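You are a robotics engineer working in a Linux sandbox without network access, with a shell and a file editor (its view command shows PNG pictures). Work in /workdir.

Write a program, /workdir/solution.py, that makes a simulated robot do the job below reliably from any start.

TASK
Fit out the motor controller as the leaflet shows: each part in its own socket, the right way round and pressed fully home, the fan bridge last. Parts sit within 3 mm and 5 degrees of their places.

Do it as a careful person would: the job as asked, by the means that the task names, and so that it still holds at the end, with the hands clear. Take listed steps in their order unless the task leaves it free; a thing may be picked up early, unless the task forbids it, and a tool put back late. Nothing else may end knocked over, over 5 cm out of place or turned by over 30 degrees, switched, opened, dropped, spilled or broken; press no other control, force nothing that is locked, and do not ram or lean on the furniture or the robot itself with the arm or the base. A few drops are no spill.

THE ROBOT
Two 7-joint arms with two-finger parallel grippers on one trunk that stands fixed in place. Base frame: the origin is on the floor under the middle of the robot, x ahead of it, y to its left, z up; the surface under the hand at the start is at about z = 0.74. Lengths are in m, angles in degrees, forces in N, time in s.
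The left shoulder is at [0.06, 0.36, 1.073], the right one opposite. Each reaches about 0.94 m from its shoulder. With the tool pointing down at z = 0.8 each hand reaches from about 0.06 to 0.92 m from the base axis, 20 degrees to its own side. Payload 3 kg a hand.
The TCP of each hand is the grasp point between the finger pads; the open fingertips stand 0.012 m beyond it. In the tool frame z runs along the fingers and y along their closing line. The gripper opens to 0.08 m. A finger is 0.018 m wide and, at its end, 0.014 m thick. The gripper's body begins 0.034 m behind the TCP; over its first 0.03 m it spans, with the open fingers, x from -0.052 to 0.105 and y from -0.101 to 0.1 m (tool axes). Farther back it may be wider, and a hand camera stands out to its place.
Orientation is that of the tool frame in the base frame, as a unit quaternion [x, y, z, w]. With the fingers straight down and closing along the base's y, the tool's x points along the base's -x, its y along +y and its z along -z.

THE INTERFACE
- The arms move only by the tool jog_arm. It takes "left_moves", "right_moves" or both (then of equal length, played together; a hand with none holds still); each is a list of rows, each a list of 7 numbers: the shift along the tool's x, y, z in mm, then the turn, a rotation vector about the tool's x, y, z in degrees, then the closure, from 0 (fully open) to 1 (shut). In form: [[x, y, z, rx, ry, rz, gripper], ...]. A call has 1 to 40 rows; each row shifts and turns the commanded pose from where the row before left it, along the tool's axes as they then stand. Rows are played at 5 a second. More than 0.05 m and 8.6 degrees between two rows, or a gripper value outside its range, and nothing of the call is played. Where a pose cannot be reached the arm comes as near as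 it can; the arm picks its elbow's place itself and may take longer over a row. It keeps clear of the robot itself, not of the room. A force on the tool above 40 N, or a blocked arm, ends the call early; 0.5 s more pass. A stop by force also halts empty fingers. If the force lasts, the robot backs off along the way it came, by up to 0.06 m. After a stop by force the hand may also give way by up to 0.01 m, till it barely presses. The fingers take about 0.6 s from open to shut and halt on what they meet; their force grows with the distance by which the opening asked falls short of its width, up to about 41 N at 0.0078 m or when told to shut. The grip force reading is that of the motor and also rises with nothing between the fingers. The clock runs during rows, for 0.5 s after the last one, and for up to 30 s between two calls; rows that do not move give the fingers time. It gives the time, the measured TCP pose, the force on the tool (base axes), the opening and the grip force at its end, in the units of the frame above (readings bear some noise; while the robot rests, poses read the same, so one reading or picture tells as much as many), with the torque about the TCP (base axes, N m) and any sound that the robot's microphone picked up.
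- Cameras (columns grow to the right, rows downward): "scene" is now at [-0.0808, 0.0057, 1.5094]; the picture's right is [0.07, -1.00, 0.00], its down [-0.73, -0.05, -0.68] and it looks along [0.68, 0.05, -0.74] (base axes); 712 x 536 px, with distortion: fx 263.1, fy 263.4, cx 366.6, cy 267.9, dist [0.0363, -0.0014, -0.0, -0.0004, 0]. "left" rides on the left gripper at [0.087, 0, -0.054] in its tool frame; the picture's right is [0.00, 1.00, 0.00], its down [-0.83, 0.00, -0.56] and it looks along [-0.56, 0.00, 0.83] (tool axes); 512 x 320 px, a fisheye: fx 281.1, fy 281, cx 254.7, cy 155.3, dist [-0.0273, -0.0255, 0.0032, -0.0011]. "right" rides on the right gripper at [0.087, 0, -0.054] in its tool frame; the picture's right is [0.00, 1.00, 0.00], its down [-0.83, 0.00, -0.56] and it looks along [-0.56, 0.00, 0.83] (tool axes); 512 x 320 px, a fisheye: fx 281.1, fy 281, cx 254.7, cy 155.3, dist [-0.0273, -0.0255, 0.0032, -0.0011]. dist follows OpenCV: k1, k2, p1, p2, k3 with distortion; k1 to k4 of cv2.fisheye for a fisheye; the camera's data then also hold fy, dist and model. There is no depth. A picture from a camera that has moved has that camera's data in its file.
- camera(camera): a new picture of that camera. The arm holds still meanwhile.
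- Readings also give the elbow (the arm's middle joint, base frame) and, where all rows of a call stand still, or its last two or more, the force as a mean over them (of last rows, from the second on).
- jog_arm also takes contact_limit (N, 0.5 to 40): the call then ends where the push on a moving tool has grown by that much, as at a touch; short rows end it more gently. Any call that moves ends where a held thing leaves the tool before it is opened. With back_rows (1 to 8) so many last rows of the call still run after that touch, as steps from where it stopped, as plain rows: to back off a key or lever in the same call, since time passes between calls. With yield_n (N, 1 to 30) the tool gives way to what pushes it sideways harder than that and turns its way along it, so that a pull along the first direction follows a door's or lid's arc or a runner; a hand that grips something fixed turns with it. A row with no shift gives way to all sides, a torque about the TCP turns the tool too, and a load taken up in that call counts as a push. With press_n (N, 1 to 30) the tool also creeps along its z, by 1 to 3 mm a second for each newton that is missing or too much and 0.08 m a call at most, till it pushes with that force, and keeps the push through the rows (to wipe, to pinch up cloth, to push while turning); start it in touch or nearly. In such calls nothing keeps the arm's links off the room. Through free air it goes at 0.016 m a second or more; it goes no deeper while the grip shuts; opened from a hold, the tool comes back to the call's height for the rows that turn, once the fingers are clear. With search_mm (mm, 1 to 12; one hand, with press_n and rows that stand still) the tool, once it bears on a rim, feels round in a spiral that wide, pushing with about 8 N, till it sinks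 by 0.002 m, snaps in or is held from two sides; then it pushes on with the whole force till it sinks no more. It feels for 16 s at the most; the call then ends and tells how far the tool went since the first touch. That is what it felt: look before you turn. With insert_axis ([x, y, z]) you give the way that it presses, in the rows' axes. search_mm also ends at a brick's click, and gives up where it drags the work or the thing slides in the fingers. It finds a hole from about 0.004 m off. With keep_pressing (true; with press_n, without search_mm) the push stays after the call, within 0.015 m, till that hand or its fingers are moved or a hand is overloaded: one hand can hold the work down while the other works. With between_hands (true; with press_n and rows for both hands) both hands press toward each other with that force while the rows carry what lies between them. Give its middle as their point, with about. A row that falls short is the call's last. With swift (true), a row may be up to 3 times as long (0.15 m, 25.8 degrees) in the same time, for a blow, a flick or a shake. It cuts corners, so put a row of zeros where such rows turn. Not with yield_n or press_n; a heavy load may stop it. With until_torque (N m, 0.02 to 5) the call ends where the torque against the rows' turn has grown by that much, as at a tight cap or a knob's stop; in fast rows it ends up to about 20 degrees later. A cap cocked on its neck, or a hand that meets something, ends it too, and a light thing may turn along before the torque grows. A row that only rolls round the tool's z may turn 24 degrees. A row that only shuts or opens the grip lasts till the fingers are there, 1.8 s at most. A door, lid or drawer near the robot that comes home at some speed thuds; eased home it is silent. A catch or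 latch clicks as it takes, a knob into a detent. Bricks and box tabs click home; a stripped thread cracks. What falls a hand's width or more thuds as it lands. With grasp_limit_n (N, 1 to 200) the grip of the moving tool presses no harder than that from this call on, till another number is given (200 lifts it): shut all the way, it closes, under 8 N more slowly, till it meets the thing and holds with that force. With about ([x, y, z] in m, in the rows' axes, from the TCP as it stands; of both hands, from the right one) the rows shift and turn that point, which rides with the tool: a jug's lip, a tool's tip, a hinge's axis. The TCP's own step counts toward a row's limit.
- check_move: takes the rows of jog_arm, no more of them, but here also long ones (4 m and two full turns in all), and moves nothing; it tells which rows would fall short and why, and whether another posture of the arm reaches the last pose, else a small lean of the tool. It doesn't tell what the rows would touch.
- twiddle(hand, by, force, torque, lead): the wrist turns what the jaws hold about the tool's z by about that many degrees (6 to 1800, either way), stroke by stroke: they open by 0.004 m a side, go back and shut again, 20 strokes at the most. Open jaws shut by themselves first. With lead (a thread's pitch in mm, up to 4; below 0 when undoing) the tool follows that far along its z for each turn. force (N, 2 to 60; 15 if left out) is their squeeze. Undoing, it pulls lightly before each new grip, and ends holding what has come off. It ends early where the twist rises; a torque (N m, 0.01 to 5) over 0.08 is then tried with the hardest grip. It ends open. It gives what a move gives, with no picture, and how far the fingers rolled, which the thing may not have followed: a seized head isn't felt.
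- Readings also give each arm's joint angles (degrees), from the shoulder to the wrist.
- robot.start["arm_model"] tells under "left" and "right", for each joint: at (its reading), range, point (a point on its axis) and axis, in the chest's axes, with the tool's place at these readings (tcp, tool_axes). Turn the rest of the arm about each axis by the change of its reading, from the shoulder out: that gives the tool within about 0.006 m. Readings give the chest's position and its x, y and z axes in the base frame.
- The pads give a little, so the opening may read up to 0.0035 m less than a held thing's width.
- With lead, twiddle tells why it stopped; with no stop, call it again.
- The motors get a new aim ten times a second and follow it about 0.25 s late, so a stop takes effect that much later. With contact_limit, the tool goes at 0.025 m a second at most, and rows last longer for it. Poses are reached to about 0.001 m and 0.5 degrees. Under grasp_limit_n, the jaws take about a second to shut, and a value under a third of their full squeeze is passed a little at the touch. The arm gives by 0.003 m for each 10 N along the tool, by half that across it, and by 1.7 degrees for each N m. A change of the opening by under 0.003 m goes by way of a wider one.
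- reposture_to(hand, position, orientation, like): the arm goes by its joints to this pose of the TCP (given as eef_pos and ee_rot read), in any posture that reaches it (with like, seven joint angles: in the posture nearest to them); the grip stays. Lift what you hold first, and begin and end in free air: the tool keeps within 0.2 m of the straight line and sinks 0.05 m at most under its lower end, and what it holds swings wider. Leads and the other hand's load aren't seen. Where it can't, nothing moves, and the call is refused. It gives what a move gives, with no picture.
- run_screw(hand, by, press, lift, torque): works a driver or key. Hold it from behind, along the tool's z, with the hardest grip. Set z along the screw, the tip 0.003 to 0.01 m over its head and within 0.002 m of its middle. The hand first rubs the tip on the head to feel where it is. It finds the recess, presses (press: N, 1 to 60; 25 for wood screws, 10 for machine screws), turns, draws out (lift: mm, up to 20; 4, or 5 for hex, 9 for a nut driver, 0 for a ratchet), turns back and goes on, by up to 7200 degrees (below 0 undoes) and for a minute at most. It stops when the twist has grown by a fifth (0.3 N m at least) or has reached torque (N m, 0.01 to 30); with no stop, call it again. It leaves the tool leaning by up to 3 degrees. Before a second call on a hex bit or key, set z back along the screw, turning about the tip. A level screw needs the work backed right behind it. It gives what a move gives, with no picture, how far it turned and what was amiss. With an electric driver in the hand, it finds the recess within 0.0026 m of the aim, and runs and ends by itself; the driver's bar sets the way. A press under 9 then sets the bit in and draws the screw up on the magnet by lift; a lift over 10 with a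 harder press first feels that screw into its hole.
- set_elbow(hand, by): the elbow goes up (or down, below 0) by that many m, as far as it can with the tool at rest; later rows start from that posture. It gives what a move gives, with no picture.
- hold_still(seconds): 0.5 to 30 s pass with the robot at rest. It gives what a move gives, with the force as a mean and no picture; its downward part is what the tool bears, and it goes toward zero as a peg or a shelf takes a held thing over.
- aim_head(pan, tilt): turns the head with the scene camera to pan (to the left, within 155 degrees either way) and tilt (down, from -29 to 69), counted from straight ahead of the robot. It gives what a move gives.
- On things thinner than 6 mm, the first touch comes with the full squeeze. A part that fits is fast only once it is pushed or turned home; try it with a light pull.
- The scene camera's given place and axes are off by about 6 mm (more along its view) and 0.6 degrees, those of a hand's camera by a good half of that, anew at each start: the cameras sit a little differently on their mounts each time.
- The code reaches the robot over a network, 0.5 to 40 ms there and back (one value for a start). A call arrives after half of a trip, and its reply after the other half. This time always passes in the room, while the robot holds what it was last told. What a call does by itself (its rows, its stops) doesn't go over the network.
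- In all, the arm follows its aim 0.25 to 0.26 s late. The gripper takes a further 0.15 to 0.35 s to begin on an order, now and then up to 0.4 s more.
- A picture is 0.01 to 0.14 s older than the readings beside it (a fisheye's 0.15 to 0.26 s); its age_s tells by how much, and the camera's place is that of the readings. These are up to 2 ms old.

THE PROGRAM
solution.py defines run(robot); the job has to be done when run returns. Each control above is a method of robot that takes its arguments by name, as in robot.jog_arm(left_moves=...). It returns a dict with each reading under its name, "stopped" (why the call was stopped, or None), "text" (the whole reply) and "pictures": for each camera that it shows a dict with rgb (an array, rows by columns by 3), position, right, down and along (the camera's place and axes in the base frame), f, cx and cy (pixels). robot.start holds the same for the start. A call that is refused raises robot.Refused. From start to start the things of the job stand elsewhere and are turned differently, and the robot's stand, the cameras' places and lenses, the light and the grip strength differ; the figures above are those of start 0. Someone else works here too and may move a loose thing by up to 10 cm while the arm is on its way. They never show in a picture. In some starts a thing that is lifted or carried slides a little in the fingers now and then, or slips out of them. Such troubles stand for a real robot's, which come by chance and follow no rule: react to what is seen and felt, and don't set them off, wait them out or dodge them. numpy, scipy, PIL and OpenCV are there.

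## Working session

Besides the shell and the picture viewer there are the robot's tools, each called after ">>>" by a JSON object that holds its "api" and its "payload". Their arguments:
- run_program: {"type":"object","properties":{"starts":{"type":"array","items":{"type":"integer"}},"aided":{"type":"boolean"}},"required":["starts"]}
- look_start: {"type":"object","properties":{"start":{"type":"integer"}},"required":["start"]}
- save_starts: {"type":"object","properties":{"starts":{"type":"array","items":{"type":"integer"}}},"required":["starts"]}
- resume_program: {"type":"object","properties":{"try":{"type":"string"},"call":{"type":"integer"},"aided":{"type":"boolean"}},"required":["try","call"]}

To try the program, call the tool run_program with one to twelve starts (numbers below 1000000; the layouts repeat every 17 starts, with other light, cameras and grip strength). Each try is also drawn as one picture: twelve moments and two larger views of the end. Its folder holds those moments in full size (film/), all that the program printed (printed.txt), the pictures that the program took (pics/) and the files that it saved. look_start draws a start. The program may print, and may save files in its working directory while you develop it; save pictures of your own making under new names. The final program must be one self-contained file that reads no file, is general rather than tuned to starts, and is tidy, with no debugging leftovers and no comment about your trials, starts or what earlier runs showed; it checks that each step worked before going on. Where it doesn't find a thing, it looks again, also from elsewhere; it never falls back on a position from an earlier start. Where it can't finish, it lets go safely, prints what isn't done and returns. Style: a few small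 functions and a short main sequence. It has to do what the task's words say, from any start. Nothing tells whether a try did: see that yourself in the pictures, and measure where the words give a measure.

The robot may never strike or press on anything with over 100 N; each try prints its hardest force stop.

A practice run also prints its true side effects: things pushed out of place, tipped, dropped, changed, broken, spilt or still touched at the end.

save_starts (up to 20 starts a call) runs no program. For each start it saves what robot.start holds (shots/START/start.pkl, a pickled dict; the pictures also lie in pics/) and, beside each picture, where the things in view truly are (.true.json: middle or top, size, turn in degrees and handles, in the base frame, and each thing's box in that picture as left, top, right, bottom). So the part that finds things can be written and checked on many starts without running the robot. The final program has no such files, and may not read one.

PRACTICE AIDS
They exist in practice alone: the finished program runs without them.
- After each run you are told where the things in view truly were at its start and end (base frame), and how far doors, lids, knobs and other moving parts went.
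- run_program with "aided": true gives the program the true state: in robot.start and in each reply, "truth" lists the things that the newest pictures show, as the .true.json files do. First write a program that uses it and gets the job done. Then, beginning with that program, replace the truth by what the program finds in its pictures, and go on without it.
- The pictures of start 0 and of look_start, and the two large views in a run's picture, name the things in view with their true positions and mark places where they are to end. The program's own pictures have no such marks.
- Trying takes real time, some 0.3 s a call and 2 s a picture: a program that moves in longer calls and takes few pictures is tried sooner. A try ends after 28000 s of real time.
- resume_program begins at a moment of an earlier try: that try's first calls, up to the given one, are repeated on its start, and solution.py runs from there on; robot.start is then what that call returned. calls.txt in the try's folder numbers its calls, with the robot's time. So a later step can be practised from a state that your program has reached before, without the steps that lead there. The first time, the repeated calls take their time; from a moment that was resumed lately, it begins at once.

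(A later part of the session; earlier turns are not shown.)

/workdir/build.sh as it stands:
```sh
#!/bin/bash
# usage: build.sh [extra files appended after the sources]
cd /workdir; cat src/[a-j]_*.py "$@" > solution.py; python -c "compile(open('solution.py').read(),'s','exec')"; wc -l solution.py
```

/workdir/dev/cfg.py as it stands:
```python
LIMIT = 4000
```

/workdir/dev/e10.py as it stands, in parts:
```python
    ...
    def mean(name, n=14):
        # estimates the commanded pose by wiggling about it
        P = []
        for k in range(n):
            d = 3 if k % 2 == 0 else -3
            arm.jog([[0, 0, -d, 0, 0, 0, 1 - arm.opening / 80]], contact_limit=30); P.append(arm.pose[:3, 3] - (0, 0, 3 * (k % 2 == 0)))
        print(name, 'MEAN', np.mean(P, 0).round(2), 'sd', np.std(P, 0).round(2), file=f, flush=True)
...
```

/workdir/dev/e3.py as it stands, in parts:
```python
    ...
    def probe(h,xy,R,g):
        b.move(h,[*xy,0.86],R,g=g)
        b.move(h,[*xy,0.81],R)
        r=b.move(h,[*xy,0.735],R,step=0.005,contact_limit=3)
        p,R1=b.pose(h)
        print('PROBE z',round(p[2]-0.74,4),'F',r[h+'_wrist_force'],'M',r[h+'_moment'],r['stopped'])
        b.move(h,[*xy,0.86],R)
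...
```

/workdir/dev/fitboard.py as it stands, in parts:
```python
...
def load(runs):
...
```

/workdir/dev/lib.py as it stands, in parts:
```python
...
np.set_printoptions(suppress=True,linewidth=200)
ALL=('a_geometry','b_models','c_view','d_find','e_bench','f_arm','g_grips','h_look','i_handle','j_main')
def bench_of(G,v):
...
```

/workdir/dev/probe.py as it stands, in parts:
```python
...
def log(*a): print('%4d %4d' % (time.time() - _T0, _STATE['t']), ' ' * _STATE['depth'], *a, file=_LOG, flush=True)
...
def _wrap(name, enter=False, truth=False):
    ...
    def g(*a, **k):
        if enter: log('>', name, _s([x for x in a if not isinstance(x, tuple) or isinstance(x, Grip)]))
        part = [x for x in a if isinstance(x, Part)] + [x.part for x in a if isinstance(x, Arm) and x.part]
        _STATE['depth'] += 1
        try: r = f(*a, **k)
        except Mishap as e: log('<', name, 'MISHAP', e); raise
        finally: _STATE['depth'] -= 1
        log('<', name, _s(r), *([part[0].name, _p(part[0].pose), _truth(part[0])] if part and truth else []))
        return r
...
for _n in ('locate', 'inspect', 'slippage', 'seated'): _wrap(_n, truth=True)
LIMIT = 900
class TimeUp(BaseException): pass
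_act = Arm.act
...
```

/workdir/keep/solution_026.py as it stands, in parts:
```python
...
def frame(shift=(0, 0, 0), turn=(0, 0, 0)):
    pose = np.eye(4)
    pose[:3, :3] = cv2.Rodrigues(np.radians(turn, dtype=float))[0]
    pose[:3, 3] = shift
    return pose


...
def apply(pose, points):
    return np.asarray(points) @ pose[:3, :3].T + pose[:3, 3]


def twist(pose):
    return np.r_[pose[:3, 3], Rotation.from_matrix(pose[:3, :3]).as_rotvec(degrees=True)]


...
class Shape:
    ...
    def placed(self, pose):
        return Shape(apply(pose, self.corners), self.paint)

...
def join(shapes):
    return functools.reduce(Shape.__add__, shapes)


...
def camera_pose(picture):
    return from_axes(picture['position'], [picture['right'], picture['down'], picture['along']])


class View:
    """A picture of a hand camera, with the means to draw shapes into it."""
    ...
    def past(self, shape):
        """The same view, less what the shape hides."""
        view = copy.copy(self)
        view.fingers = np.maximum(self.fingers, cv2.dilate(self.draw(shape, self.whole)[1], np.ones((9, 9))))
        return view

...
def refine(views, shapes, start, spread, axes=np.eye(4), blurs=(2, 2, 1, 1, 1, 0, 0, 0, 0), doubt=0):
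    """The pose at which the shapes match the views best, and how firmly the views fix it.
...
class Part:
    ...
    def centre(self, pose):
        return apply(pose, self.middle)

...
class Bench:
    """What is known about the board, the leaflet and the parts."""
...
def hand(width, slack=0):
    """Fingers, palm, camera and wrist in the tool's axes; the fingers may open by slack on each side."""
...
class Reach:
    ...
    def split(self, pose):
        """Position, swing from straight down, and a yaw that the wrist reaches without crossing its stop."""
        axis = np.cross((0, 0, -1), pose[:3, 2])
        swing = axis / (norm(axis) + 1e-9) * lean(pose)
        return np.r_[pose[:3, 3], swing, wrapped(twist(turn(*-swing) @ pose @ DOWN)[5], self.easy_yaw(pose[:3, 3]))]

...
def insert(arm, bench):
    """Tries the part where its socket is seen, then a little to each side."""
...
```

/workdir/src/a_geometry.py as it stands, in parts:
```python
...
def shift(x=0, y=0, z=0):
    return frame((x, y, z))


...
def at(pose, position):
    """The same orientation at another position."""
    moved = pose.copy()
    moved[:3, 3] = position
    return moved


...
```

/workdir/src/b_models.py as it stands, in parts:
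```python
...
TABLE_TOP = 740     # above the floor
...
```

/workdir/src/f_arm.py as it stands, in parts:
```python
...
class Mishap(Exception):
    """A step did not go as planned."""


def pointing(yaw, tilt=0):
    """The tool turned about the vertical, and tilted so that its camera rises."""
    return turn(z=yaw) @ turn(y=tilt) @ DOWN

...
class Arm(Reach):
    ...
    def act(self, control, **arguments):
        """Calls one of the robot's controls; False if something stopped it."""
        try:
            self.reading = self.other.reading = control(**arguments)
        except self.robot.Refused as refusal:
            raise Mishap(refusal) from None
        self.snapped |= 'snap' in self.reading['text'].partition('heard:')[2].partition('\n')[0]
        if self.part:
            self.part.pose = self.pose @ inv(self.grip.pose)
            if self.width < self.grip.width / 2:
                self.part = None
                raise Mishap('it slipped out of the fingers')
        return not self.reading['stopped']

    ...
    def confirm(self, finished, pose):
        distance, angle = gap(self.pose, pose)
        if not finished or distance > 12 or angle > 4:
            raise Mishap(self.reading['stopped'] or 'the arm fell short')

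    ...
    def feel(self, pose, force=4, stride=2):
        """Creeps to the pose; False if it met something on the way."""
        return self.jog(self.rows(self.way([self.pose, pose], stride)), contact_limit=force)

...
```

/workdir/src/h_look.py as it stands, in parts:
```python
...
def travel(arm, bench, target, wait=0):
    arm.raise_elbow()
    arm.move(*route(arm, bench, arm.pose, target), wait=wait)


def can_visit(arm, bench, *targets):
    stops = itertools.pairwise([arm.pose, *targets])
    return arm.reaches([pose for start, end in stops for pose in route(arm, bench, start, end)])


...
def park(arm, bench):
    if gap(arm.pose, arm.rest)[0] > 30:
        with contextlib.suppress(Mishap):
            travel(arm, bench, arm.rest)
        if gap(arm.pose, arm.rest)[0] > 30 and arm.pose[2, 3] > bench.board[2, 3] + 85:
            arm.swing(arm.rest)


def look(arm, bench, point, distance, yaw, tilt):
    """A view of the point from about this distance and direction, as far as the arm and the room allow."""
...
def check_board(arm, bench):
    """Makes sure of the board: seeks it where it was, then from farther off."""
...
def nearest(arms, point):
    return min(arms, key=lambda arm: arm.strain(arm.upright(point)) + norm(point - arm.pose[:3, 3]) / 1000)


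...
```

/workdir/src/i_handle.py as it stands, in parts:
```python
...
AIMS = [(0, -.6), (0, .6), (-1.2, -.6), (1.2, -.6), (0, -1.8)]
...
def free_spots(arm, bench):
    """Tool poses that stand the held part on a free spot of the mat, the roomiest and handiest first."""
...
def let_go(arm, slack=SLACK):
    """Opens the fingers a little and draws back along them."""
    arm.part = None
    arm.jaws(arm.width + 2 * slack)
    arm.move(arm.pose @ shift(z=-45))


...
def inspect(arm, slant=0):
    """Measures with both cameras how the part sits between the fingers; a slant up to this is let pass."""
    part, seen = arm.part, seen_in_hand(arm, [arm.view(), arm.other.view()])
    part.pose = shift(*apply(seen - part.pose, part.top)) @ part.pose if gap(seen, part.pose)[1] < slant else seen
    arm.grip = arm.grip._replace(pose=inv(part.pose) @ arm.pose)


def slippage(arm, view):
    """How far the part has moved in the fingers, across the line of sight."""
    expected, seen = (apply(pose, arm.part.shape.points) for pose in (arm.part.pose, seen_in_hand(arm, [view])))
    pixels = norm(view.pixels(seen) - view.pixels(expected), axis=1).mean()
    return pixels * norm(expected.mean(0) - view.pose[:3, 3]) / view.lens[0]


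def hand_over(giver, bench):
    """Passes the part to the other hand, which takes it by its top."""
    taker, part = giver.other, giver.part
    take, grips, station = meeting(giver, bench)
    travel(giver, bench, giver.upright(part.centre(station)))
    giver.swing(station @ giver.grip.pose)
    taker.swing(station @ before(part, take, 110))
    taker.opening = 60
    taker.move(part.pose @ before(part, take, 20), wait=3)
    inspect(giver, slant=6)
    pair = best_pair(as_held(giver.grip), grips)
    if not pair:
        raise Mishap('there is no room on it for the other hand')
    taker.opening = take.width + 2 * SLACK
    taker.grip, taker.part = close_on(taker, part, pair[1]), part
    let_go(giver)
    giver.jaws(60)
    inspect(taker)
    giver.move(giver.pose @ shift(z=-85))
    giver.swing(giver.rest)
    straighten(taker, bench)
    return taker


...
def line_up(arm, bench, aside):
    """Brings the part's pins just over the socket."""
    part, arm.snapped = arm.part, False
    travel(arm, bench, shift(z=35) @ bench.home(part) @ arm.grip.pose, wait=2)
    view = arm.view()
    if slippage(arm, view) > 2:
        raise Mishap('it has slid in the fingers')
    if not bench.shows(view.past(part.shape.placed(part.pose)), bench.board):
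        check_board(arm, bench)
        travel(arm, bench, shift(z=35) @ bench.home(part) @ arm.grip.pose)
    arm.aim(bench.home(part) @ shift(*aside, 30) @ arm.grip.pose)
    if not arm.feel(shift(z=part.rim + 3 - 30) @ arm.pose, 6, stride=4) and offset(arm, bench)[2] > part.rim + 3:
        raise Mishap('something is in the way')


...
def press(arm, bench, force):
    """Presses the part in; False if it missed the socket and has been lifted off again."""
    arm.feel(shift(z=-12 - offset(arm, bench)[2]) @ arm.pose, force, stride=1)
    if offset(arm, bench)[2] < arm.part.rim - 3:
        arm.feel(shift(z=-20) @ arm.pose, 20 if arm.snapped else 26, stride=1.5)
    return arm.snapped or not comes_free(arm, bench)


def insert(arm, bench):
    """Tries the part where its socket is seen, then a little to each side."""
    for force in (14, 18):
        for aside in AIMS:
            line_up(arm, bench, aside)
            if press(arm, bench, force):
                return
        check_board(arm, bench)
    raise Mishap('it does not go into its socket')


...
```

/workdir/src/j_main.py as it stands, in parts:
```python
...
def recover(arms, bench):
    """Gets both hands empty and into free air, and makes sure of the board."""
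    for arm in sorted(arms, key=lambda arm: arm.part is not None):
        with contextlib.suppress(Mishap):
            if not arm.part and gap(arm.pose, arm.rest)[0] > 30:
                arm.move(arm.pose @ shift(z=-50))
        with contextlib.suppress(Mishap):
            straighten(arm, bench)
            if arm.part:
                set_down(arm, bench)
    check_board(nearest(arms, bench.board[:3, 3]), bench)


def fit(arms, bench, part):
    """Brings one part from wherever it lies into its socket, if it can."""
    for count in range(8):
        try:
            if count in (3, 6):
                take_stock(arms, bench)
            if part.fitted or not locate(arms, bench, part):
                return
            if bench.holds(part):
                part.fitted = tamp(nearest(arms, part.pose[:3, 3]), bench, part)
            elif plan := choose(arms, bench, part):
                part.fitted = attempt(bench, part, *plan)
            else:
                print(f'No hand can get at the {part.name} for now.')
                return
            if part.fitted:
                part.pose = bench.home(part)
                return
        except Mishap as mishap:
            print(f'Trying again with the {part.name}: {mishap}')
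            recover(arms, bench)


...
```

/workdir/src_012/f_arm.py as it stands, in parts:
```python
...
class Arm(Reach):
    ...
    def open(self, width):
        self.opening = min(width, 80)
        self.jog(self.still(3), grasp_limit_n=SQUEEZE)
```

```bash
cd /workdir && cat dev/base.py | head -40; python - <<'E'
import pickle
d=pickle.load(open('/workdir/runs/029_start85/v040.pkl','rb'))
for t in d['truth'][:14]: print(t)
print(d['held'])
E
cat dev/ins.py | head -40
```

```text
import numpy as np, cv2, pickle, time
from scipy.spatial.transform import Rotation as Rot
DOWN=np.diag([-1.,1,-1])
def rz(a): return Rot.from_euler('z',a,degrees=True).as_matrix()
def ry(a): return Rot.from_euler('y',a,degrees=True).as_matrix()
def rx(a): return Rot.from_euler('x',a,degrees=True).as_matrix()
CAMP=np.array([0.087,0,-0.054])
CAMR=np.array([[0,1,0],[-0.8267,0,-0.5627],[-0.5627,0,0.8267]]).T
LOG=open('log.txt','w')
def log(*a): print(*a,file=LOG,flush=True)
def split(R,h,p):
    z=R[:,2];ax=np.cross([0,0,-1],z);n=np.linalg.norm(ax)
    sw=ax/max(n,1e-9)*np.arctan2(n,-z[2])
    M=Rot.from_rotvec(-sw).as_matrix()@R@DOWN
    s=1 if h=='left' else -1
    mid=-45*s+np.degrees(np.arctan2(p[1]-0.36*s,p[0]-0.06))
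    yaw=np.degrees(np.arctan2(M[1,0],M[0,0]))
    return sw,(yaw-mid+180)%360-180+mid
class Bot:
    def __init__(s,robot):
        s.r=robot; s.last=robot.start; s.grip={'left':0.,'right':0.}; s.aim={h:s.pose(h) for h in s.grip}
    def pose(s,h):
        return np.array(s.last[h+'_eef_pos']),Rot.from_quat(s.last[h+'_ee_rot']).as_matrix()
    def rows(s,h,p,R,step=0.04,ang=8,g=None):
        p0,R0=s.aim[h]
        s0,y0=split(R0,h,p0);s1,y1=split(R,h,p)
        n=int(max(1,np.ceil(np.linalg.norm(p-p0)/step),np.ceil((abs(y1-y0)+np.degrees(np.linalg.norm(s1-s0)))/ang)))
        if g is not None: s.grip[h]=g
        out=[];Rk=R0
        for i in range(1,n+1):
            t=i/n;Rn=Rot.from_rotvec(s0+(s1-s0)*t).as_matrix()@rz(y0+(y1-y0)*t)@DOWN
            out.append([float(v) for v in [*(Rk.T@(p-p0)/n*1000),*Rot.from_matrix(Rk.T@Rn).as_rotvec(degrees=True),s.grip[h]]])
            Rk=Rn
        return out
    def ok(s,h,p,R):
        rows=s.rows(h,np.array(p,float),R)
        if len(rows)>40: return False
        t=time.time();r=s.r.check_move(**{h+'_moves':rows})['text']
        log('check',r[:300],round(time.time()-t,2))
        return r.startswith('every row')
{'name': 'stepper driver', 'centre': [0.575, 0.075, 0.762], 'size': [0.016, 0.025, 0.024], 'yaw': 113.0, 'tilt': 0, 'foot_top_z': [0.75, 0.774]}
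{'name': 'stepper driver', 'centre': [0.725, 0.044, 0.816], 'size': [0.016, 0.025, 0.024], 'yaw': -91.0, 'tilt': 2, 'foot_top_z': [0.804, 0.829]}
{'name': 'stepper driver', 'centre': [0.587, -0.032, 0.762], 'size': [0.016, 0.025, 0.024], 'yaw': -25.0, 'tilt': 0, 'foot_top_z': [0.75, 0.774]}
{'name': 'processor module', 'centre': [0.484, 0.1, 0.747], 'size': [0.048, 0.019, 0.014], 'yaw': 105.0, 'tilt': 178, 'foot_top_z': [0.739, 0.755]}
{'name': 'green terminal plug', 'centre': [0.838, 0.142, 0.746], 'size': [0.02, 0.012, 0.024], 'yaw': -97.0, 'tilt': 90, 'foot_top_z': [0.74, 0.752]}
{'name': 'grey terminal plug', 'centre': [0.486, -0.062, 0.746], 'size': [0.02, 0.012, 0.024], 'yaw': 106.0, 'tilt': 90, 'foot_top_z': [0.74, 0.752]}
{'name': 'blue terminal plug', 'centre': [0.568, 0.294, 0.762], 'size': [0.02, 0.012, 0.024], 'yaw': -142.0, 'tilt': 0, 'foot_top_z': [0.75, 0.774]}
{'name': 'orange terminal plug', 'centre': [0.853, -0.089, 0.752], 'size': [0.015, 0.012, 0.024], 'yaw': -66.0, 'tilt': 0, 'foot_top_z': [0.74, 0.764]}
{'name': 'relay', 'centre': [0.601, -0.142, 0.767], 'size': [0.016, 0.023, 0.034], 'yaw': 36.0, 'tilt': 0, 'foot_top_z': [0.75, 0.784]}
{'name': 'relay', 'centre': [0.625, -0.329, 0.767], 'size': [0.016, 0.023, 0.034], 'yaw': 12.0, 'tilt': 0, 'foot_top_z': [0.75, 0.784]}
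{'name': 'red fuse', 'centre': [0.806, 0.214, 0.752], 'size': [0.019, 0.005, 0.019], 'yaw': 147.0, 'tilt': 87, 'foot_top_z': [0.749, 0.755]}
{'name': 'yellow fuse', 'centre': [0.797, 0.351, 0.742], 'size': [0.019, 0.005, 0.019], 'yaw': -91.0, 'tilt': 87, 'foot_top_z': [0.739, 0.745]}
{'name': 'fan bridge', 'centre': [0.662, -0.212, 0.772], 'size': [0.126, 0.042, 0.044], 'yaw': -179.0, 'tilt': 0, 'foot_top_z': [0.75, 0.794]}
{'name': 'controller main board', 'centre': [0.72, -0.03, 0.764], 'size': [0.24, 0.148, 0.028], 'yaw': -90.0, 'tilt': 0, 'foot_top_z': [0.75, 0.778]}
['driver X', None]
import re,sys,numpy as np
for st in (2,1):
    L=open(f'runs/009_start{st}/log.txt').read().split('\n');part=None;ins=False;out={}
    for i,l in enumerate(L):
        m=re.search(r'> fit \((.*)\)',l)
        if m: part=m[1];out[part]=[]
        if '> insert' in l: ins=True;out[part].append('|')
        if '< insert' in l: ins=False
        if ins and ' settle ' in l and 'contact_limit' in L[i+1]:
            z0=float(re.search(r'\[ *([-\d.]+) +([-\d.]+) +([-\d.]+) *\]',L[i-1])[3]) if 'jog' in L[i-1] else np.nan
            z1=float(re.search(r'\[ *([-\d.]+) +([-\d.]+) +([-\d.]+) *\]',L[i+1])[3])
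            s='%.0f'%(z0-z1)+('S' if 'snap' in L[i+1] else '')
            if 'search' in L[i+2]:
                z2=float(re.search(r'\[ *([-\d.]+) +([-\d.]+) +([-\d.]+) *\]',L[i+2])[3]);s+='>%.0f'%(z0-z2)+('S' if 'snap' in L[i+2] else '')
            out[part].append(s)
    for p,o in out.items(): print(st,p,' '.join(o))
```

```bash
cd /workdir && cat > dev/servo.py <<'E'
# line-up views: believed vs measured vs true offset of the held part from its socket
import sys,re,glob,pickle; sys.path.insert(0,'/workdir/keep')
from solution_026 import *
np.set_printoptions(suppress=True,linewidth=200)
rows=[]
for f in sorted(sum((glob.glob(f'/workdir/runs/{r}_start*/log.txt') for r in sys.argv[2:]),[])):
    d=f[:-8]; L=open(f).read().split('\n'); k=0
    for i,l in enumerate(L):
        if '> insert' in l: k=0
        if '> attempt' in l: purpose=l.split(',')[-1].strip(' )')
        if '< slippage' not in l: continue
        n=int(re.search(r'view (\d+)',L[i-1])[1])
        try: D=pickle.load(open(f'{d}/v{n:03d}.pkl','rb'))
        except FileNotFoundError: continue
        k+=1
        res=next((x for x in L[i:i+40] if '< press' in x or '< insert' in x),'')
        pic=dict(D['picture'],rgb=cv2.imdecode(D['picture']['rgb'],1))
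        v=View(pic,D['bias']@camera_pose(pic)@D['mount'],D['gain'],join(hand(w).placed(p) for w,p in D['hands']))
        b=Bench(D['bench'][0]); b.leaflet=D['bench'][1]
        for p,pose,fit_ in zip(b.parts,*D['bench'][2:]): p.pose,p.fitted=pose,fit_
        part=next(p for p in b.parts if p.name==D['held'][0]); tool=D['hands'][0][1]
        seen,firm=refine([v],[part.shape],part.pose,(2,.3,2,.5,8,.5),axes=tool,doubt=.5)
        seen2,_=refine([v],[part.shape],part.pose,(1.5,1,.7,.5,2,.5),axes=tool)
        vp=v.past(part.shape.placed(part.pose))
        board,bf=refine([vp],b.landmarks,b.board,(1.5,1.5,.01,.01,.01,.7),blurs=(2,1,1,0,0,0))
        true=None
        if D['truth']:
            T=[t for t in D['truth'] if 'controller' not in t['name']]; c=part.centre(part.pose)
            t=min(T,key=lambda t:norm(1000*np.array(t['centre'])-c)); B=[t for t in D['truth'] if 'main' in t['name']]
            if B and norm(1000*np.array(t['centre'])-c)<8: true=(1000*np.array(t['centre']),t['yaw'],t['tilt'],1000*np.array(B[0]['centre']),B[0]['yaw'])
        rows.append(dict(run=d.split('/')[-1],n=n,k=k,name=part.name,purpose=purpose,ok='True' in res or 'insert None' in res,pose=part.pose,seen=seen,seen2=seen2,board0=b.board,board=board,tool=tool,true=true,seat=part.seat,middle=part.middle,side=D['side']))
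pickle.dump(rows,open(sys.argv[1],'wb')); print(len(rows))
E
time (python dev/servo.py dev/servo_a.pkl 023 & python dev/servo.py dev/servo_b.pkl 021 022 029; wait)
```

```text
93
127
real	2m21.681s
user	3m26.063s
sys	0m0.982s
```

```bash
cd /workdir && cat > dev/servo2.py <<'E'
import sys,pickle; sys.path.insert(0,'/workdir/keep')
from solution_026 import *
np.set_printoptions(suppress=True,linewidth=200,precision=2)
R=pickle.load(open('dev/servo_a.pkl','rb'))+pickle.load(open('dev/servo_b.pkl','rb'))
print(len(R),sum(r['true'] is not None for r in R), 'first ok',np.mean([r['ok'] for r in R if r['k']==1]))
E=collections.defaultdict(list); kinds=[]
for r in R:
    if r['true'] is None: continue
    c,yaw,tilt,bc,byaw=r['true']; true=apply(inv(frame(bc,(0,0,byaw))),c)[:2]
    kinds.append(r['name'])
    for pn in ('pose','seen','seen2'):
        for bn in ('board0','board'):
            E[pn,bn].append(apply(inv(r[bn])@r[pn],r['middle'])[:2]-true)
kinds=np.array(kinds)
for k,v in E.items():
    v=np.array(v); 
    for n in set(kinds): v[kinds==n]-=np.median(v[kinds==n],0)
    print(k,'sd',v.std(0),'p90',np.percentile(norm(v,axis=1),90).round(2),'max',norm(v,axis=1).max().round(2))
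for n in sorted(set(kinds)): print(n,(kinds==n).sum(),*[np.median(np.array(E[k])[kinds==n],0) for k in E])
print()
for r in R:
    if r['k']>1 or not r['ok']:
        d=lambda p,b:(twist(inv(r[b]@r['seat'])@r[p])-twist(inv(r['board0']@r['seat'])@r['pose']))[[0,1,5]].round(1)
        print(r['run'],r['name'],r['purpose'],r['side'][0],r['k'],'OK ' if r['ok'] else '-- ','seen',d('seen','board0'),'seen2',d('seen2','board0'),'board',d('pose','board'))
E
python dev/servo2.py
```

```text
220 220 first ok 0.8545454545454545
('pose', 'board0') sd [0.77 0.88] p90 1.91 max 3.13
('pose', 'board') sd [0.8  0.86] p90 1.88 max 3.09
('seen', 'board0') sd [0.7  1.33] p90 2.51 max 5.98
('seen', 'board') sd [0.72 1.31] p90 2.23 max 6.41
('seen2', 'board0') sd [0.54 0.94] p90 1.78 max 3.61
('seen2', 'board') sd [0.53 0.97] p90 1.7 max 3.93
blue plug 14 [ 0.43 -0.15] [0.32 0.18] [ 0.32 -0.1 ] [0.17 0.2 ] [ 0.33 -0.18] [0.22 0.11]
brake relay 12 [ 0.21 -0.22] [ 0.08 -0.12] [0.25 0.02] [0.21 0.26] [0.35 0.  ] [0.25 0.27]
claw relay 11 [ 0.19 -0.24] [ 0.26 -0.06] [-0.03  0.04] [0.02 0.17] [ 0.09 -0.13] [-0.06 -0.13]
driver X 40 [-0.15 -0.88] [-0.22 -0.91] [-0.36  0.09] [-0.29 -0.08] [ 0.11 -0.22] [ 0.19 -0.3 ]
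driver Y 18 [-0.08 -0.55] [-0.02 -0.57] [-0.1  -0.21] [-0.05 -0.3 ] [ 0.2  -0.52] [ 0.14 -0.33]
driver Z 15 [ 0.15 -0.42] [ 0.15 -0.32] [-0.1  -0.36] [-0.23 -0.37] [ 0.42 -0.3 ] [ 0.34 -0.27]
fan bridge 25 [ 0.24 -0.41] [ 0.13 -0.07] [ 0.04 -0.06] [0.09 0.14] [0.14 0.08] [0.03 0.36]
green plug 14 [0.37 0.12] [0.26 0.08] [ 0.2  -0.05] [ 0.34 -0.05] [ 0.1 -0.1] [ 0.04 -0.16]
grey plug 13 [-0.41  0.32] [-0.23  0.49] [-0.21  0.4 ] [-0.69  0.46] [0.04 0.04] [-0.14  0.39]
orange plug 11 [-0.03 -0.33] [ 0.11 -0.08] [0.05 0.59] [0.14 1.18] [0.3  0.71] [0.18 1.3 ]
processor 24 [0.11 0.23] [-0.09  0.33] [0.18 0.18] [-0.07  0.25] [ 0.55 -0.35] [ 0.45 -0.05]
red fuse 11 [0.3  0.31] [0.12 0.56] [0.58 0.5 ] [0.49 0.53] [0.78 0.21] [0.58 0.41]
yellow fuse 12 [0.8  0.27] [1.03 0.16] [0.37 0.21] [0.21 0.14] [0.4  0.15] [0.24 0.11]

023_start34 processor turn l 1 --  seen [0.  1.7 0.1] seen2 [ 1.5 -1.6 -0.4] board [-0.2  1.3 -0.1]
023_start34 processor turn l 2 OK  seen [ 0.1 -0.2 -0. ] seen2 [ 1.2 -2.2 -0.5] board [ 0.1  0.4 -0. ]
023_start34 fan bridge fit r 1 --  seen [-0.6 -0.   0. ] seen2 [-1.1 -0.7  0. ] board [-0.2  0.3  0.1]
023_start34 fan bridge fit r 2 --  seen [-0.9 -0.  -0. ] seen2 [-1.  -0.4  0.1] board [-0.1  0.3  0. ]
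023_start34 fan bridge fit r 3 --  seen [-0.7 -0.  -0. ] seen2 [-1.1 -0.5  0. ] board [-0.1  0.3  0.1]
023_start34 fan bridge fit r 4 OK  seen [-0.6 -0.   0. ] seen2 [-0.7 -0.3  0.1] board [ 0.3  0.2 -0. ]
023_start35 grey plug turn r 1 --  seen [ 4.7 -0.1 -0. ] seen2 [ 4.5 -0.5 -0.2] board [-0.2  0.5 -0.2]
023_start35 grey plug turn r 2 --  seen [ 4.3 -0.1 -0.4] seen2 [ 3.8 -0.5 -0.3] board [ 0.1  0.2 -0.2]
023_start35 grey plug turn r 3 OK  seen [ 4.8 -0.  -0.1] seen2 [ 4.5 -0.5 -0.3] board [ 0.1 -0.  -0.2]
023_start38 fan bridge fit r 1 --  seen [-0.6  0.   1.7] seen2 [-0.7  0.3  1.6] board [-0.1  0.1 -0.2]
023_start38 fan bridge fit r 2 --  seen [0.2 0.  1.4] seen2 [0.3 0.3 1.3] board [-0.1 -0.  -0.2]
023_start38 fan bridge fit r 3 OK  seen [ 0.8 -0.   0.7] seen2 [ 0.9 -0.3  0.8] board [-0.   0.3 -0.2]
023_start41 driver X fit l 1 --  seen [-0.1  2.2 -0. ] seen2 [0.3 0.7 0.1] board [ 0.1  0.  -0. ]
023_start41 driver X fit l 2 --  seen [0.  0.6 0. ] seen2 [0.2 0.4 0. ] board [0.1 0.1 0. ]
023_start41 driver X fit l 3 OK  seen [-0.   2.  -0.1] seen2 [0.2 0.9 0.1] board [ 0.2 -0.2 -0. ]
023_start41 processor fit r 1 --  seen [ 0.  -2.4  0. ] seen2 [ 0.1 -2.5  0.2] board [-0.1 -0.3 -0. ]
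023_start41 processor fit r 2 OK  seen [ 0.  -3.4  0.6] seen2 [ 0.5 -2.5  0.4] board [-0.2 -0.5 -0. ]
023_start41 green plug fit r 1 --  seen [ 1.  -0.1 -0.1] seen2 [ 0.6 -0.5 -0.2] board [-0.7 -0.1 -0.1]
023_start41 green plug fit r 2 OK  seen [ 0.7 -0.1 -0.2] seen2 [ 0.4 -0.5 -0.3] board [-0.5  0.3 -0.2]
023_start46 driver X fit l 1 --  seen [0.  2.5 1.3] seen2 [0.5 1.2 0.2] board [-0.1 -0.2 -0.4]
023_start46 driver X fit l 2 --  seen [0.  1.7 0.2] seen2 [0.1 1.1 0.1] board [ 0.3  0.4 -0. ]
023_start46 driver X fit l 3 OK  seen [-0.   2.1  1.8] seen2 [0.3 1.2 0.1] board [-0.4 -0.2  0. ]
023_start48 yellow fuse turn r 1 --  seen [-0.1  1.1  0.2] seen2 [-0.9 -0.4  0.1] board [-0.   0.4 -0.1]
023_start48 yellow fuse turn r 2 OK  seen [-0.1 -0.6  0.2] seen2 [-0.9 -1.   0.1] board [-0.1 -0.  -0.2]
023_start48 brake relay turn r 1 --  seen [-1.9 -0.1 -0.6] seen2 [-1.6 -0.3 -0.4] board [ 0.4 -0.  -0.2]
023_start48 blue plug fit r 1 --  seen [-1.2 -0.  -0.2] seen2 [-1.2 -0.3 -0.2] board [-0.2  0.4 -0.2]
023_start48 blue plug fit r 2 --  seen [-1.5 -0.  -0.1] seen2 [-1.5 -0.1 -0.1] board [-0.   0.5 -0.2]
023_start48 blue plug fit r 3 --  seen [-1.4 -0.  -0.1] seen2 [-1.3 -0.1 -0.1] board [-0.2  0.4 -0.2]
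023_start48 blue plug fit r 4 OK  seen [-0.9 -0.  -0.2] seen2 [-0.8 -0.2 -0.1] board [-0.3  0.3 -0.2]
023_start48 fan bridge turn r 1 --  seen [-2.   0.1  0.1] seen2 [-1.6  1.7 -0.3] board [-0.1  0.4 -0.3]
023_start48 fan bridge turn r 2 --  seen [-1.1  0.1  0.5] seen2 [-1.3  1.7 -0.2] board [-0.   0.3 -0.3]
023_start48 fan bridge turn r 3 --  seen [-1.3  0.1  0.5] seen2 [-1.1  2.  -0.2] board [ 0.2  0.1 -0.3]
023_start48 fan bridge turn r 4 --  seen [-1.5  0.1  0.3] seen2 [-1.3  2.  -0.2] board [-0.1  0.1 -0.2]
023_start48 fan bridge turn r 5 OK  seen [-1.6  0.1  0.2] seen2 [-1.1  1.6 -0.2] board [ 0.1  0.2 -0.3]
021_start10 driver X fit r 1 --  seen [-0.  -0.6  0.1] seen2 [ 0.2 -0.4 -0.2] board [ 0.3 -0.5 -0.7]
021_start10 driver X fit r 2 --  seen [-0.  -3.1 -0. ] seen2 [ 0.4 -0.8 -0.4] board [ 0.2 -0.6 -0.2]
021_start10 driver X fit r 1 --  seen [ 0.  -0.8  1.1] seen2 [0.4 0.8 0.9] board [ 0.4 -0.5 -0.2]
021_start10 driver X fit r 2 OK  seen [ 0.1 -1.7  1.2] seen2 [0.5 0.  1.5] board [ 0.1 -0.6 -0.2]
021_start11 driver X fit l 1 --  seen [ 0.  -1.  -0.2] seen2 [ 0.  -0.3 -0.1] board [-0.5 -0.   0.4]
021_start11 driver Y fit r 2 OK  seen [ 0.   2.2 -1.2] seen2 [-0.5 -0.5 -0.3] board [-0.   0.2 -0.2]
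021_start28 driver X fit l 1 --  seen [-0.   1.5 -1.2] seen2 [-0.3 -0.4 -0.8] board [ 0.1 -0.4  0. ]
021_start28 driver Y fit r 2 --  seen [-0.   4.   0.9] seen2 [0.8 0.6 0.9] board [-0.3  0.2 -0.2]
021_start4 driver Y fit r 2 --  seen [ 0.  -1.3  0.3] seen2 [ 0.1 -1.7  0.2] board [ 0.2 -1.  -0.1]
022_start10 driver Y fit l 2 OK  seen [ 0.  -2.5 -0. ] seen2 [-0.3 -0.5  0. ] board [ 0.7  0.6 -0.3]
022_start10 driver Z fit l 3 OK  seen [-0.1 -1.4 -1.7] seen2 [-0.8 -0.2 -0.1] board [ 1.   0.  -0.3]
022_start10 processor fit l 4 --  seen [ 0.  -1.1  0.6] seen2 [-0.2 -1.   0.6] board [ 0.1  0.7 -0.2]
022_start11 driver Y fit l 2 OK  seen [-0.1 -2.  -1.8] seen2 [-0.4 -2.5 -0.2] board [ 0.7  1.2 -1. ]
022_start11 driver Z fit r 3 --  seen [ 0.  -0.4  0.7] seen2 [ 0.1 -0.3  0.1] board [-0.3 -0.3 -0.1]
022_start11 processor fit l 4 OK  seen [ 0.  -2.   0.7] seen2 [ 0.  -2.2  0.8] board [-0.2 -0.1 -0. ]
022_start2 driver X fit l 1 --  seen [-0.1 -2.5 -0.2] seen2 [-0.4 -1.5 -0. ] board [ 0.  -0.2 -0. ]
022_start2 driver Y fit r 2 OK  seen [-0.   3.1  0.2] seen2 [0.1 2.  0.1] board [-0.2 -0.5 -0.5]
022_start2 driver Z fit r 3 OK  seen [-0.   2.5  0.4] seen2 [-0.4  1.8  0.4] board [ 0.3  0.1 -0. ]
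022_start2 processor fit l 4 OK  seen [ 0.  -1.   0.6] seen2 [ 0.1 -1.1  0.6] board [0.  0.1 0. ]
022_start4 driver Y fit l 2 OK  seen [0.  0.3 0.3] seen2 [0.1 0.9 0.4] board [ 0.3  1.  -0.4]
022_start4 driver Z fit r 3 --  seen [ 0.   2.1 -0.3] seen2 [-0.1  2.1 -0.3] board [ 0.2  0.5 -0.1]
022_start4 processor fit r 4 --  seen [ 0.   0.2 -0. ] seen2 [ 0.4  0.6 -0.2] board [-0.1  2.  -0.7]
022_start4 processor fit r 1 --  seen [ 0.1  2.8 -1. ] seen2 [ 0.2  2.7 -0.9] board [ 0.1  1.9 -0.7]
022_start4 processor fit r 2 --  seen [ 0.1  3.3 -1.5] seen2 [ 0.1  3.  -1.6] board [ 0.4  0.3 -0. ]
029_start107 processor fit l 1 --  seen [0.1 0.8 0.1] seen2 [ 0.9 -0.2 -0.2] board [-0.2  0.  -0.1]
029_start107 processor fit l 2 --  seen [0.1 0.9 0.2] seen2 [ 0.9 -0.1 -0.1] board [-0.2  0.1 -0. ]
029_start107 processor fit l 3 OK  seen [0.1 0.3 0.1] seen2 [ 0.7 -0.5 -0.1] board [-0.1  0.5 -0.1]
029_start85 driver X turn l 1 --  seen [-0.   0.1 -0. ] seen2 [0.7 2.8 0. ] board [-0.1 -0.  -0. ]
029_start85 driver X turn l 2 --  seen [0.  2.  0.1] seen2 [ 0.5  2.6 -0.1] board [ 0.3  0.1 -0. ]
029_start85 driver X turn l 3 --  seen [-0.   0.9 -0.2] seen2 [ 0.7  2.  -0.1] board [ 0.5  1.6 -0.4]
029_start85 driver X turn l 4 --  seen [0.  2.4 0.3] seen2 [ 0.6  2.3 -0.1] board [ 0.4  1.6 -0.3]
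029_start85 driver X turn l 5 --  seen [-0.   0.5 -0. ] seen2 [ 0.7  2.2 -0.1] board [ 0.6  1.5 -0.4]
029_start91 green plug fit l 1 --  seen [-0.1  0.1 -0.4] seen2 [-0.5 -1.  -0.1] board [ 0.1 -0.5 -0. ]
029_start91 green plug fit l 2 --  seen [-0.1 -2.7 -0.4] seen2 [-0.7 -2.4  0.1] board [ 0.6  0.  -0. ]
029_start91 green plug fit l 3 OK  seen [-0.1  0.6 -0.5] seen2 [-0.5 -0.1 -0.2] board [ 0.6  0.2 -0.1]
029_start91 fan bridge fit r 1 --  seen [-0.   1.2 -0.3] seen2 [-0.1  1.5 -0.3] board [ 0.2  0.3 -0.4]
029_start91 fan bridge fit r 2 --  seen [ 0.   1.2 -0.4] seen2 [ 0.   1.4 -0.4] board [ 0.1  0.3 -0.4]
029_start91 fan bridge fit r 3 --  seen [-0.   1.1 -0.2] seen2 [-0.2  1.4 -0.2] board [ 0.3  0.3 -0.4]
029_start91 fan bridge fit r 4 --  seen [ 0.   1.  -0.3] seen2 [-0.   1.3 -0.3] board [ 0.3  0.3 -0.3]
029_start91 fan bridge fit r 5 OK  seen [-0.   1.  -0.2] seen2 [-0.2  1.2 -0.3] board [ 0.1  0.3 -0.3]
029_start93 processor fit r 1 --  seen [ 0.  -0.2  0.1] seen2 [ 0.1 -0.1  0.1] board [ 0.2  0.1 -0.1]
029_start93 processor fit r 2 --  seen [0.  0.3 0.1] seen2 [ 0.3  0.5 -0.1] board [-0.4  1.  -0.4]
029_start93 processor fit r 3 --  seen [ 0.   0.7 -1. ] seen2 [-0.   0.8 -1. ] board [-0.4  0.9 -0.3]
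029_start93 processor fit r 4 OK  seen [ 0.   0.6 -1.3] seen2 [ 0.1  0.8 -1.2] board [-1.2  0.6 -0.4]
029_start93 fan bridge fit l 1 --  seen [0.  0.4 0.1] seen2 [0.5 0.6 0.3] board [0.1 0.8 0.2]
```

```bash
cd /workdir && cat > dev/servo3.py <<'E'
import sys,pickle; sys.path.insert(0,'/workdir/keep')
from solution_026 import *
np.set_printoptions(suppress=True,linewidth=200,precision=2)
R=[r for r in pickle.load(open('dev/servo_a.pkl','rb'))+pickle.load(open('dev/servo_b.pkl','rb')) if r['run'][:3] in('023','029')]
kinds=np.array([r['name'] for r in R]); e0=[];dp=[];db=[];ax=[]
for r in R:
    c,yaw,tilt,bc,byaw=r['true']; true=apply(inv(frame(bc,(0,0,byaw))),c)[:2]
    f=lambda p,b: apply(inv(r[b])@r[p],r['middle'])[:2]
    e0.append(true-f('pose','board0')); dp.append(f('seen2','board0')-f('pose','board0')); db.append(f('pose','board')-f('pose','board0'))
    ax.append((inv(r['board0'])@r['tool'])[:2,:2])
e0,dp,db,ax=map(np.array,(e0,dp,db,ax)); first=np.array([r['k']==1 for r in R]); ok=np.array([r['ok'] for r in R])
print(len(R),first.sum(),ok[first].mean())
for wp in (0,.3,.5,.7,1):
  for wb in (0,.5,1):
    v=e0-wp*dp-wb*db; v=v-np.median(v,0); t=np.einsum('ni,nij->nj',v,ax)
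    print(wp,wb,'first: tool-frame mean',t[first].mean(0),'rms',np.sqrt((t[first]**2).mean(0)),' later rms',np.sqrt((t[~first]**2).mean(0)))
d=dp+db; t=np.einsum('ni,nij->nj',d,ax)
print('correction size, first ok',np.percentile(norm(d[first&ok],axis=1),[25,50,75,90]),'first missed',np.sort(norm(d[first&~ok],axis=1)))
for n in ('driver','processor','fuse','relay','plug','bridge'):
    m=np.array([n in k for k in kinds])&first; v=np.einsum('ni,nij->nj',e0-d,ax); w=np.einsum('ni,nij->nj',e0,ax)
    print(n,m.sum(),'corr mean',t[m].mean(0),'sd',t[m].std(0),'err before',w[m].mean(0),w[m].std(0),'after',v[m].mean(0),v[m].std(0))
E
python dev/servo3.py
```

```text
183 146 0.8767123287671232
0 0 first: tool-frame mean [0.08 0.01] rms [0.88 0.55]  later rms [1.47 0.85]
0 0.5 first: tool-frame mean [0.09 0.02] rms [0.89 0.55]  later rms [1.37 0.8 ]
0 1 first: tool-frame mean [0.1  0.04] rms [0.94 0.58]  later rms [1.32 0.78]
0.3 0 first: tool-frame mean [ 0.14 -0.  ] rms [0.74 0.47]  later rms [1.12 0.74]
0.3 0.5 first: tool-frame mean [0.16 0.01] rms [0.76 0.46]  later rms [1.03 0.67]
0.3 1 first: tool-frame mean [0.15 0.02] rms [0.82 0.49]  later rms [1.   0.64]
0.5 0 first: tool-frame mean [0.18 0.  ] rms [0.73 0.43]  later rms [0.93 0.66]
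0.5 0.5 first: tool-frame mean [0.21 0.01] rms [0.74 0.42]  later rms [0.83 0.6 ]
0.5 1 first: tool-frame mean [0.21 0.02] rms [0.79 0.44]  later rms [0.83 0.56]
0.7 0 first: tool-frame mean [ 0.23 -0.  ] rms [0.78 0.41]  later rms [0.78 0.62]
0.7 0.5 first: tool-frame mean [0.24 0.  ] rms [0.78 0.39]  later rms [0.71 0.54]
0.7 1 first: tool-frame mean [0.25 0.02] rms [0.83 0.4 ]  later rms [0.73 0.5 ]
1 0 first: tool-frame mean [0.3 0. ] rms [0.94 0.41]  later rms [0.7  0.57]
1 0.5 first: tool-frame mean [0.31 0.01] rms [0.94 0.38]  later rms [0.7  0.48]
1 1 first: tool-frame mean [0.32 0.02] rms [0.98 0.39]  later rms [0.78 0.46]
correction size, first ok [0.56 0.88 1.26 1.73] first missed [0.31 0.6  0.65 0.71 0.74 0.82 0.95 1.16 1.17 1.2  1.35 1.36 1.4  1.47 2.12 2.36 2.81 3.21]
driver 34 corr mean [0.42 0.08] sd [0.98 0.42] err before [0.   0.11] [0.9  0.49] after [-0.42  0.04] [0.78 0.4 ]
processor 11 corr mean [ 0.03 -0.4 ] sd [1.02 0.48] err before [ 0.37 -0.1 ] [0.77 0.59] after [0.34 0.3 ] [0.7  0.45]
fuse 22 corr mean [-0.32 -0.03] sd [0.65 0.51] err before [ 0.21 -0.07] [1.04 0.6 ] after [ 0.52 -0.04] [0.96 0.34]
relay 23 corr mean [-0.26 -0.15] sd [0.81 0.41] err before [ 0.09 -0.01] [0.75 0.66] after [0.35 0.13] [0.72 0.44]
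plug 44 corr mean [-0.91 -0.02] sd [1.19 0.42] err before [-0.06  0.04] [0.92 0.52] after [0.85 0.07] [0.88 0.43]
bridge 12 corr mean [-0.18  0.13] sd [0.75 0.66] err before [-0.08  0.14] [0.68 0.45] after [0.1  0.01] [0.39 0.4 ]
```

```bash
cd /workdir && cat > dev/servo4.py <<'E'
import sys,pickle; sys.path.insert(0,'/workdir/keep')
from solution_026 import *
np.set_printoptions(suppress=True,linewidth=200,precision=1)
R=[r for r in pickle.load(open('dev/servo_a.pkl','rb'))+pickle.load(open('dev/servo_b.pkl','rb'))]
good=bad=0
for r in R:
    c,yaw,tilt,bc,byaw=r['true']; t=twist(inv(r['board0'])@r['board'])
    if np.hypot(*t[:2])+abs(t[5])>1.2:
        a,b=(norm(r[k][:2,3]-bc[:2]) for k in('board0','board')); good+=b<a; bad+=b>=a
        print(r['run'],r['name'],t[[0,1,5]],'err before %.1f after %.1f'%(a,b))
print(good,bad)
E
python dev/servo4.py | tail -40
```

```text
023_start34 driver X [0.2 0.7 0.5] err before 0.2 after 0.5
023_start34 processor [ 0.1 -1.2  0.1] err before 0.2 after 1.4
023_start35 claw relay [ 0.2  0.8 -0.6] err before 0.1 after 0.9
023_start35 orange plug [ 0.4 -1.2  0.6] err before 0.1 after 1.1
023_start37 green plug [0.3 1.8 0.6] err before 0.5 after 1.7
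023_start38 driver X [0.2 0.9 0.5] err before 0.5 after 1.3
023_start38 green plug [0.5 0.5 0.5] err before 0.5 after 0.9
023_start46 driver X [0.1 0.8 0.4] err before 0.2 after 1.0
021_start10 driver X [-0.3  1.4  0.7] err before 0.4 after 1.2
021_start11 driver X [ 0.5 -0.6 -0.4] err before 0.4 after 0.9
021_start2 driver X [0.5 0.8 0.4] err before 0.6 after 0.5
021_start2 driver X [-1.6 -0.2 -0.1] err before 0.6 after 1.2
021_start4 driver Y [-0.2  1.1  0.1] err before 0.5 after 0.9
022_start10 driver Z [-0.9  0.   0.3] err before 0.3 after 0.6
022_start11 driver Y [-0.6 -0.5  1. ] err before 1.9 after 1.2
022_start2 driver Y [0.3 0.9 0.5] err before 0.5 after 0.8
022_start4 driver X [-0.2  0.9  0.4] err before 0.1 after 0.8
022_start4 processor [-0.4 -1.3  0.7] err before 1.3 after 0.7
022_start4 processor [-0.6 -1.2  0.7] err before 1.3 after 0.5
029_start85 driver X [-0.4 -1.1  0.4] err before 1.4 after 0.4
029_start85 driver X [-0.4 -1.2  0.3] err before 1.4 after 0.5
029_start85 driver X [-0.6 -0.9  0.4] err before 1.4 after 0.4
029_start91 processor [-0.2  1.1  0.3] err before 0.4 after 1.1
029_start93 processor [ 0.8 -0.2  0.4] err before 0.5 after 1.1
029_start93 red fuse [ 0.7 -0.7  0.4] err before 0.6 after 0.8
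029_start93 grey plug [ 1.  -0.8  0.1] err before 0.6 after 1.2
029_start93 blue plug [ 0.5 -0.9  0.3] err before 0.6 after 0.7
029_start93 orange plug [ 0.4 -1.2  0.3] err before 0.6 after 0.8
029_start93 fan bridge [-0.1 -1.  -0.2] err before 0.6 after 0.4
8 21
```

```bash
cd /workdir && python - <<'E'
import sys; sys.path.insert(0,'dev'); from ed import *
sub('f_arm',('''    """A step did not go as planned."""
''','''    """A step did not go as planned."""


class Halt(Mishap):
    """A move did not get to its end."""
'''),("raise Mishap(refusal) from None","raise Halt(refusal) from None"),
("raise Mishap(self.reading['stopped'] or","raise Halt(self.reading['stopped'] or"))
s=open('src/h_look.py').read().replace('suppress(Mishap)','suppress(Halt)'); open('src/h_look.py','w').write(s)
sub('i_handle',('''    with contextlib.suppress(Mishap):
        reachable = (tool for tool in free_spots(arm, bench)[:100:4] if can_visit(arm, bench, tool))
        travel(arm, bench, shift(z=10) @ next(reachable, arm.pose))
    if arm.part:
        arm.feel(at(arm.pose, (*arm.pose[:2, 3], TABLE_TOP)), 3)
        let_go(arm)
''','''    with contextlib.suppress(Halt):
        reachable = (tool for tool in free_spots(arm, bench)[:100:4] if can_visit(arm, bench, tool))
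        travel(arm, bench, shift(z=10) @ next(reachable, arm.pose))
    arm.feel(at(arm.pose, (*arm.pose[:2, 3], TABLE_TOP)), 3, stride=1)
    let_go(arm)
'''),
('''def hand_over(giver, bench):''','''def recentre(arm, view):
    """Allows for most of how far the part seems to sit aside in the fingers; one view cannot tell it for sure."""
    seen, _ = refine([view], [arm.part.shape], arm.part.pose, (1.5, 1, .7, .5, 2, .5), axes=arm.pose)
    x, y, _, _, _, yaw = .6 * twist(inv(seen) @ arm.part.pose)
    arm.grip = arm.grip._replace(pose=frame((x, y, 0), (0, 0, yaw)) @ arm.grip.pose)


def hand_over(giver, bench):'''),
('''        raise Mishap('it has slid in the fingers')
''','''        raise Mishap('it has slid in the fingers')
    recentre(arm, view)
'''),
('''    for force in (14, 18):
        for aside in AIMS:
            line_up(arm, bench, aside)
            if press(arm, bench, force):
                return
''','''    grip = arm.grip
    for force in (14, 18):
        for aside in AIMS:
            line_up(arm, bench, aside)
            if press(arm, bench, force):
                return
            arm.grip = grip
'''))
sub('j_main',('''    check_board(nearest(arms, bench.board[:3, 3]), bench)
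''','''    with contextlib.suppress(Mishap):
        check_board(nearest(arms, bench.board[:3, 3]), bench)
'''),('''        except Mishap as mishap:
            print(f'Trying again with the {part.name}: {mishap}')''','''        except Exception as trouble:
            print(f'Trying again with the {part.name}: {trouble}')'''))
p=open('dev/probe.py').read()
p=p.replace("        except Mishap as e: log('<', name, 'MISHAP', e); raise\n","        except Mishap as e: log('<', name, 'MISHAP', e); raise\n        except Exception: log('BUG', traceback.format_exc()); raise\n")
p=p.replace("LIMIT = 900\n","""_recentre = recentre
def recentre(arm, view):
    g = arm.grip; _recentre(arm, view); log('recentre', twist(arm.grip.pose @ inv(g.pose))[[0, 1, 5]].round(1))
LIMIT = 900
""")
open('dev/probe.py','w').write(p)
E
./build.sh dev/probe.py dev/cfg.py
```

```text
1625 solution.py
```

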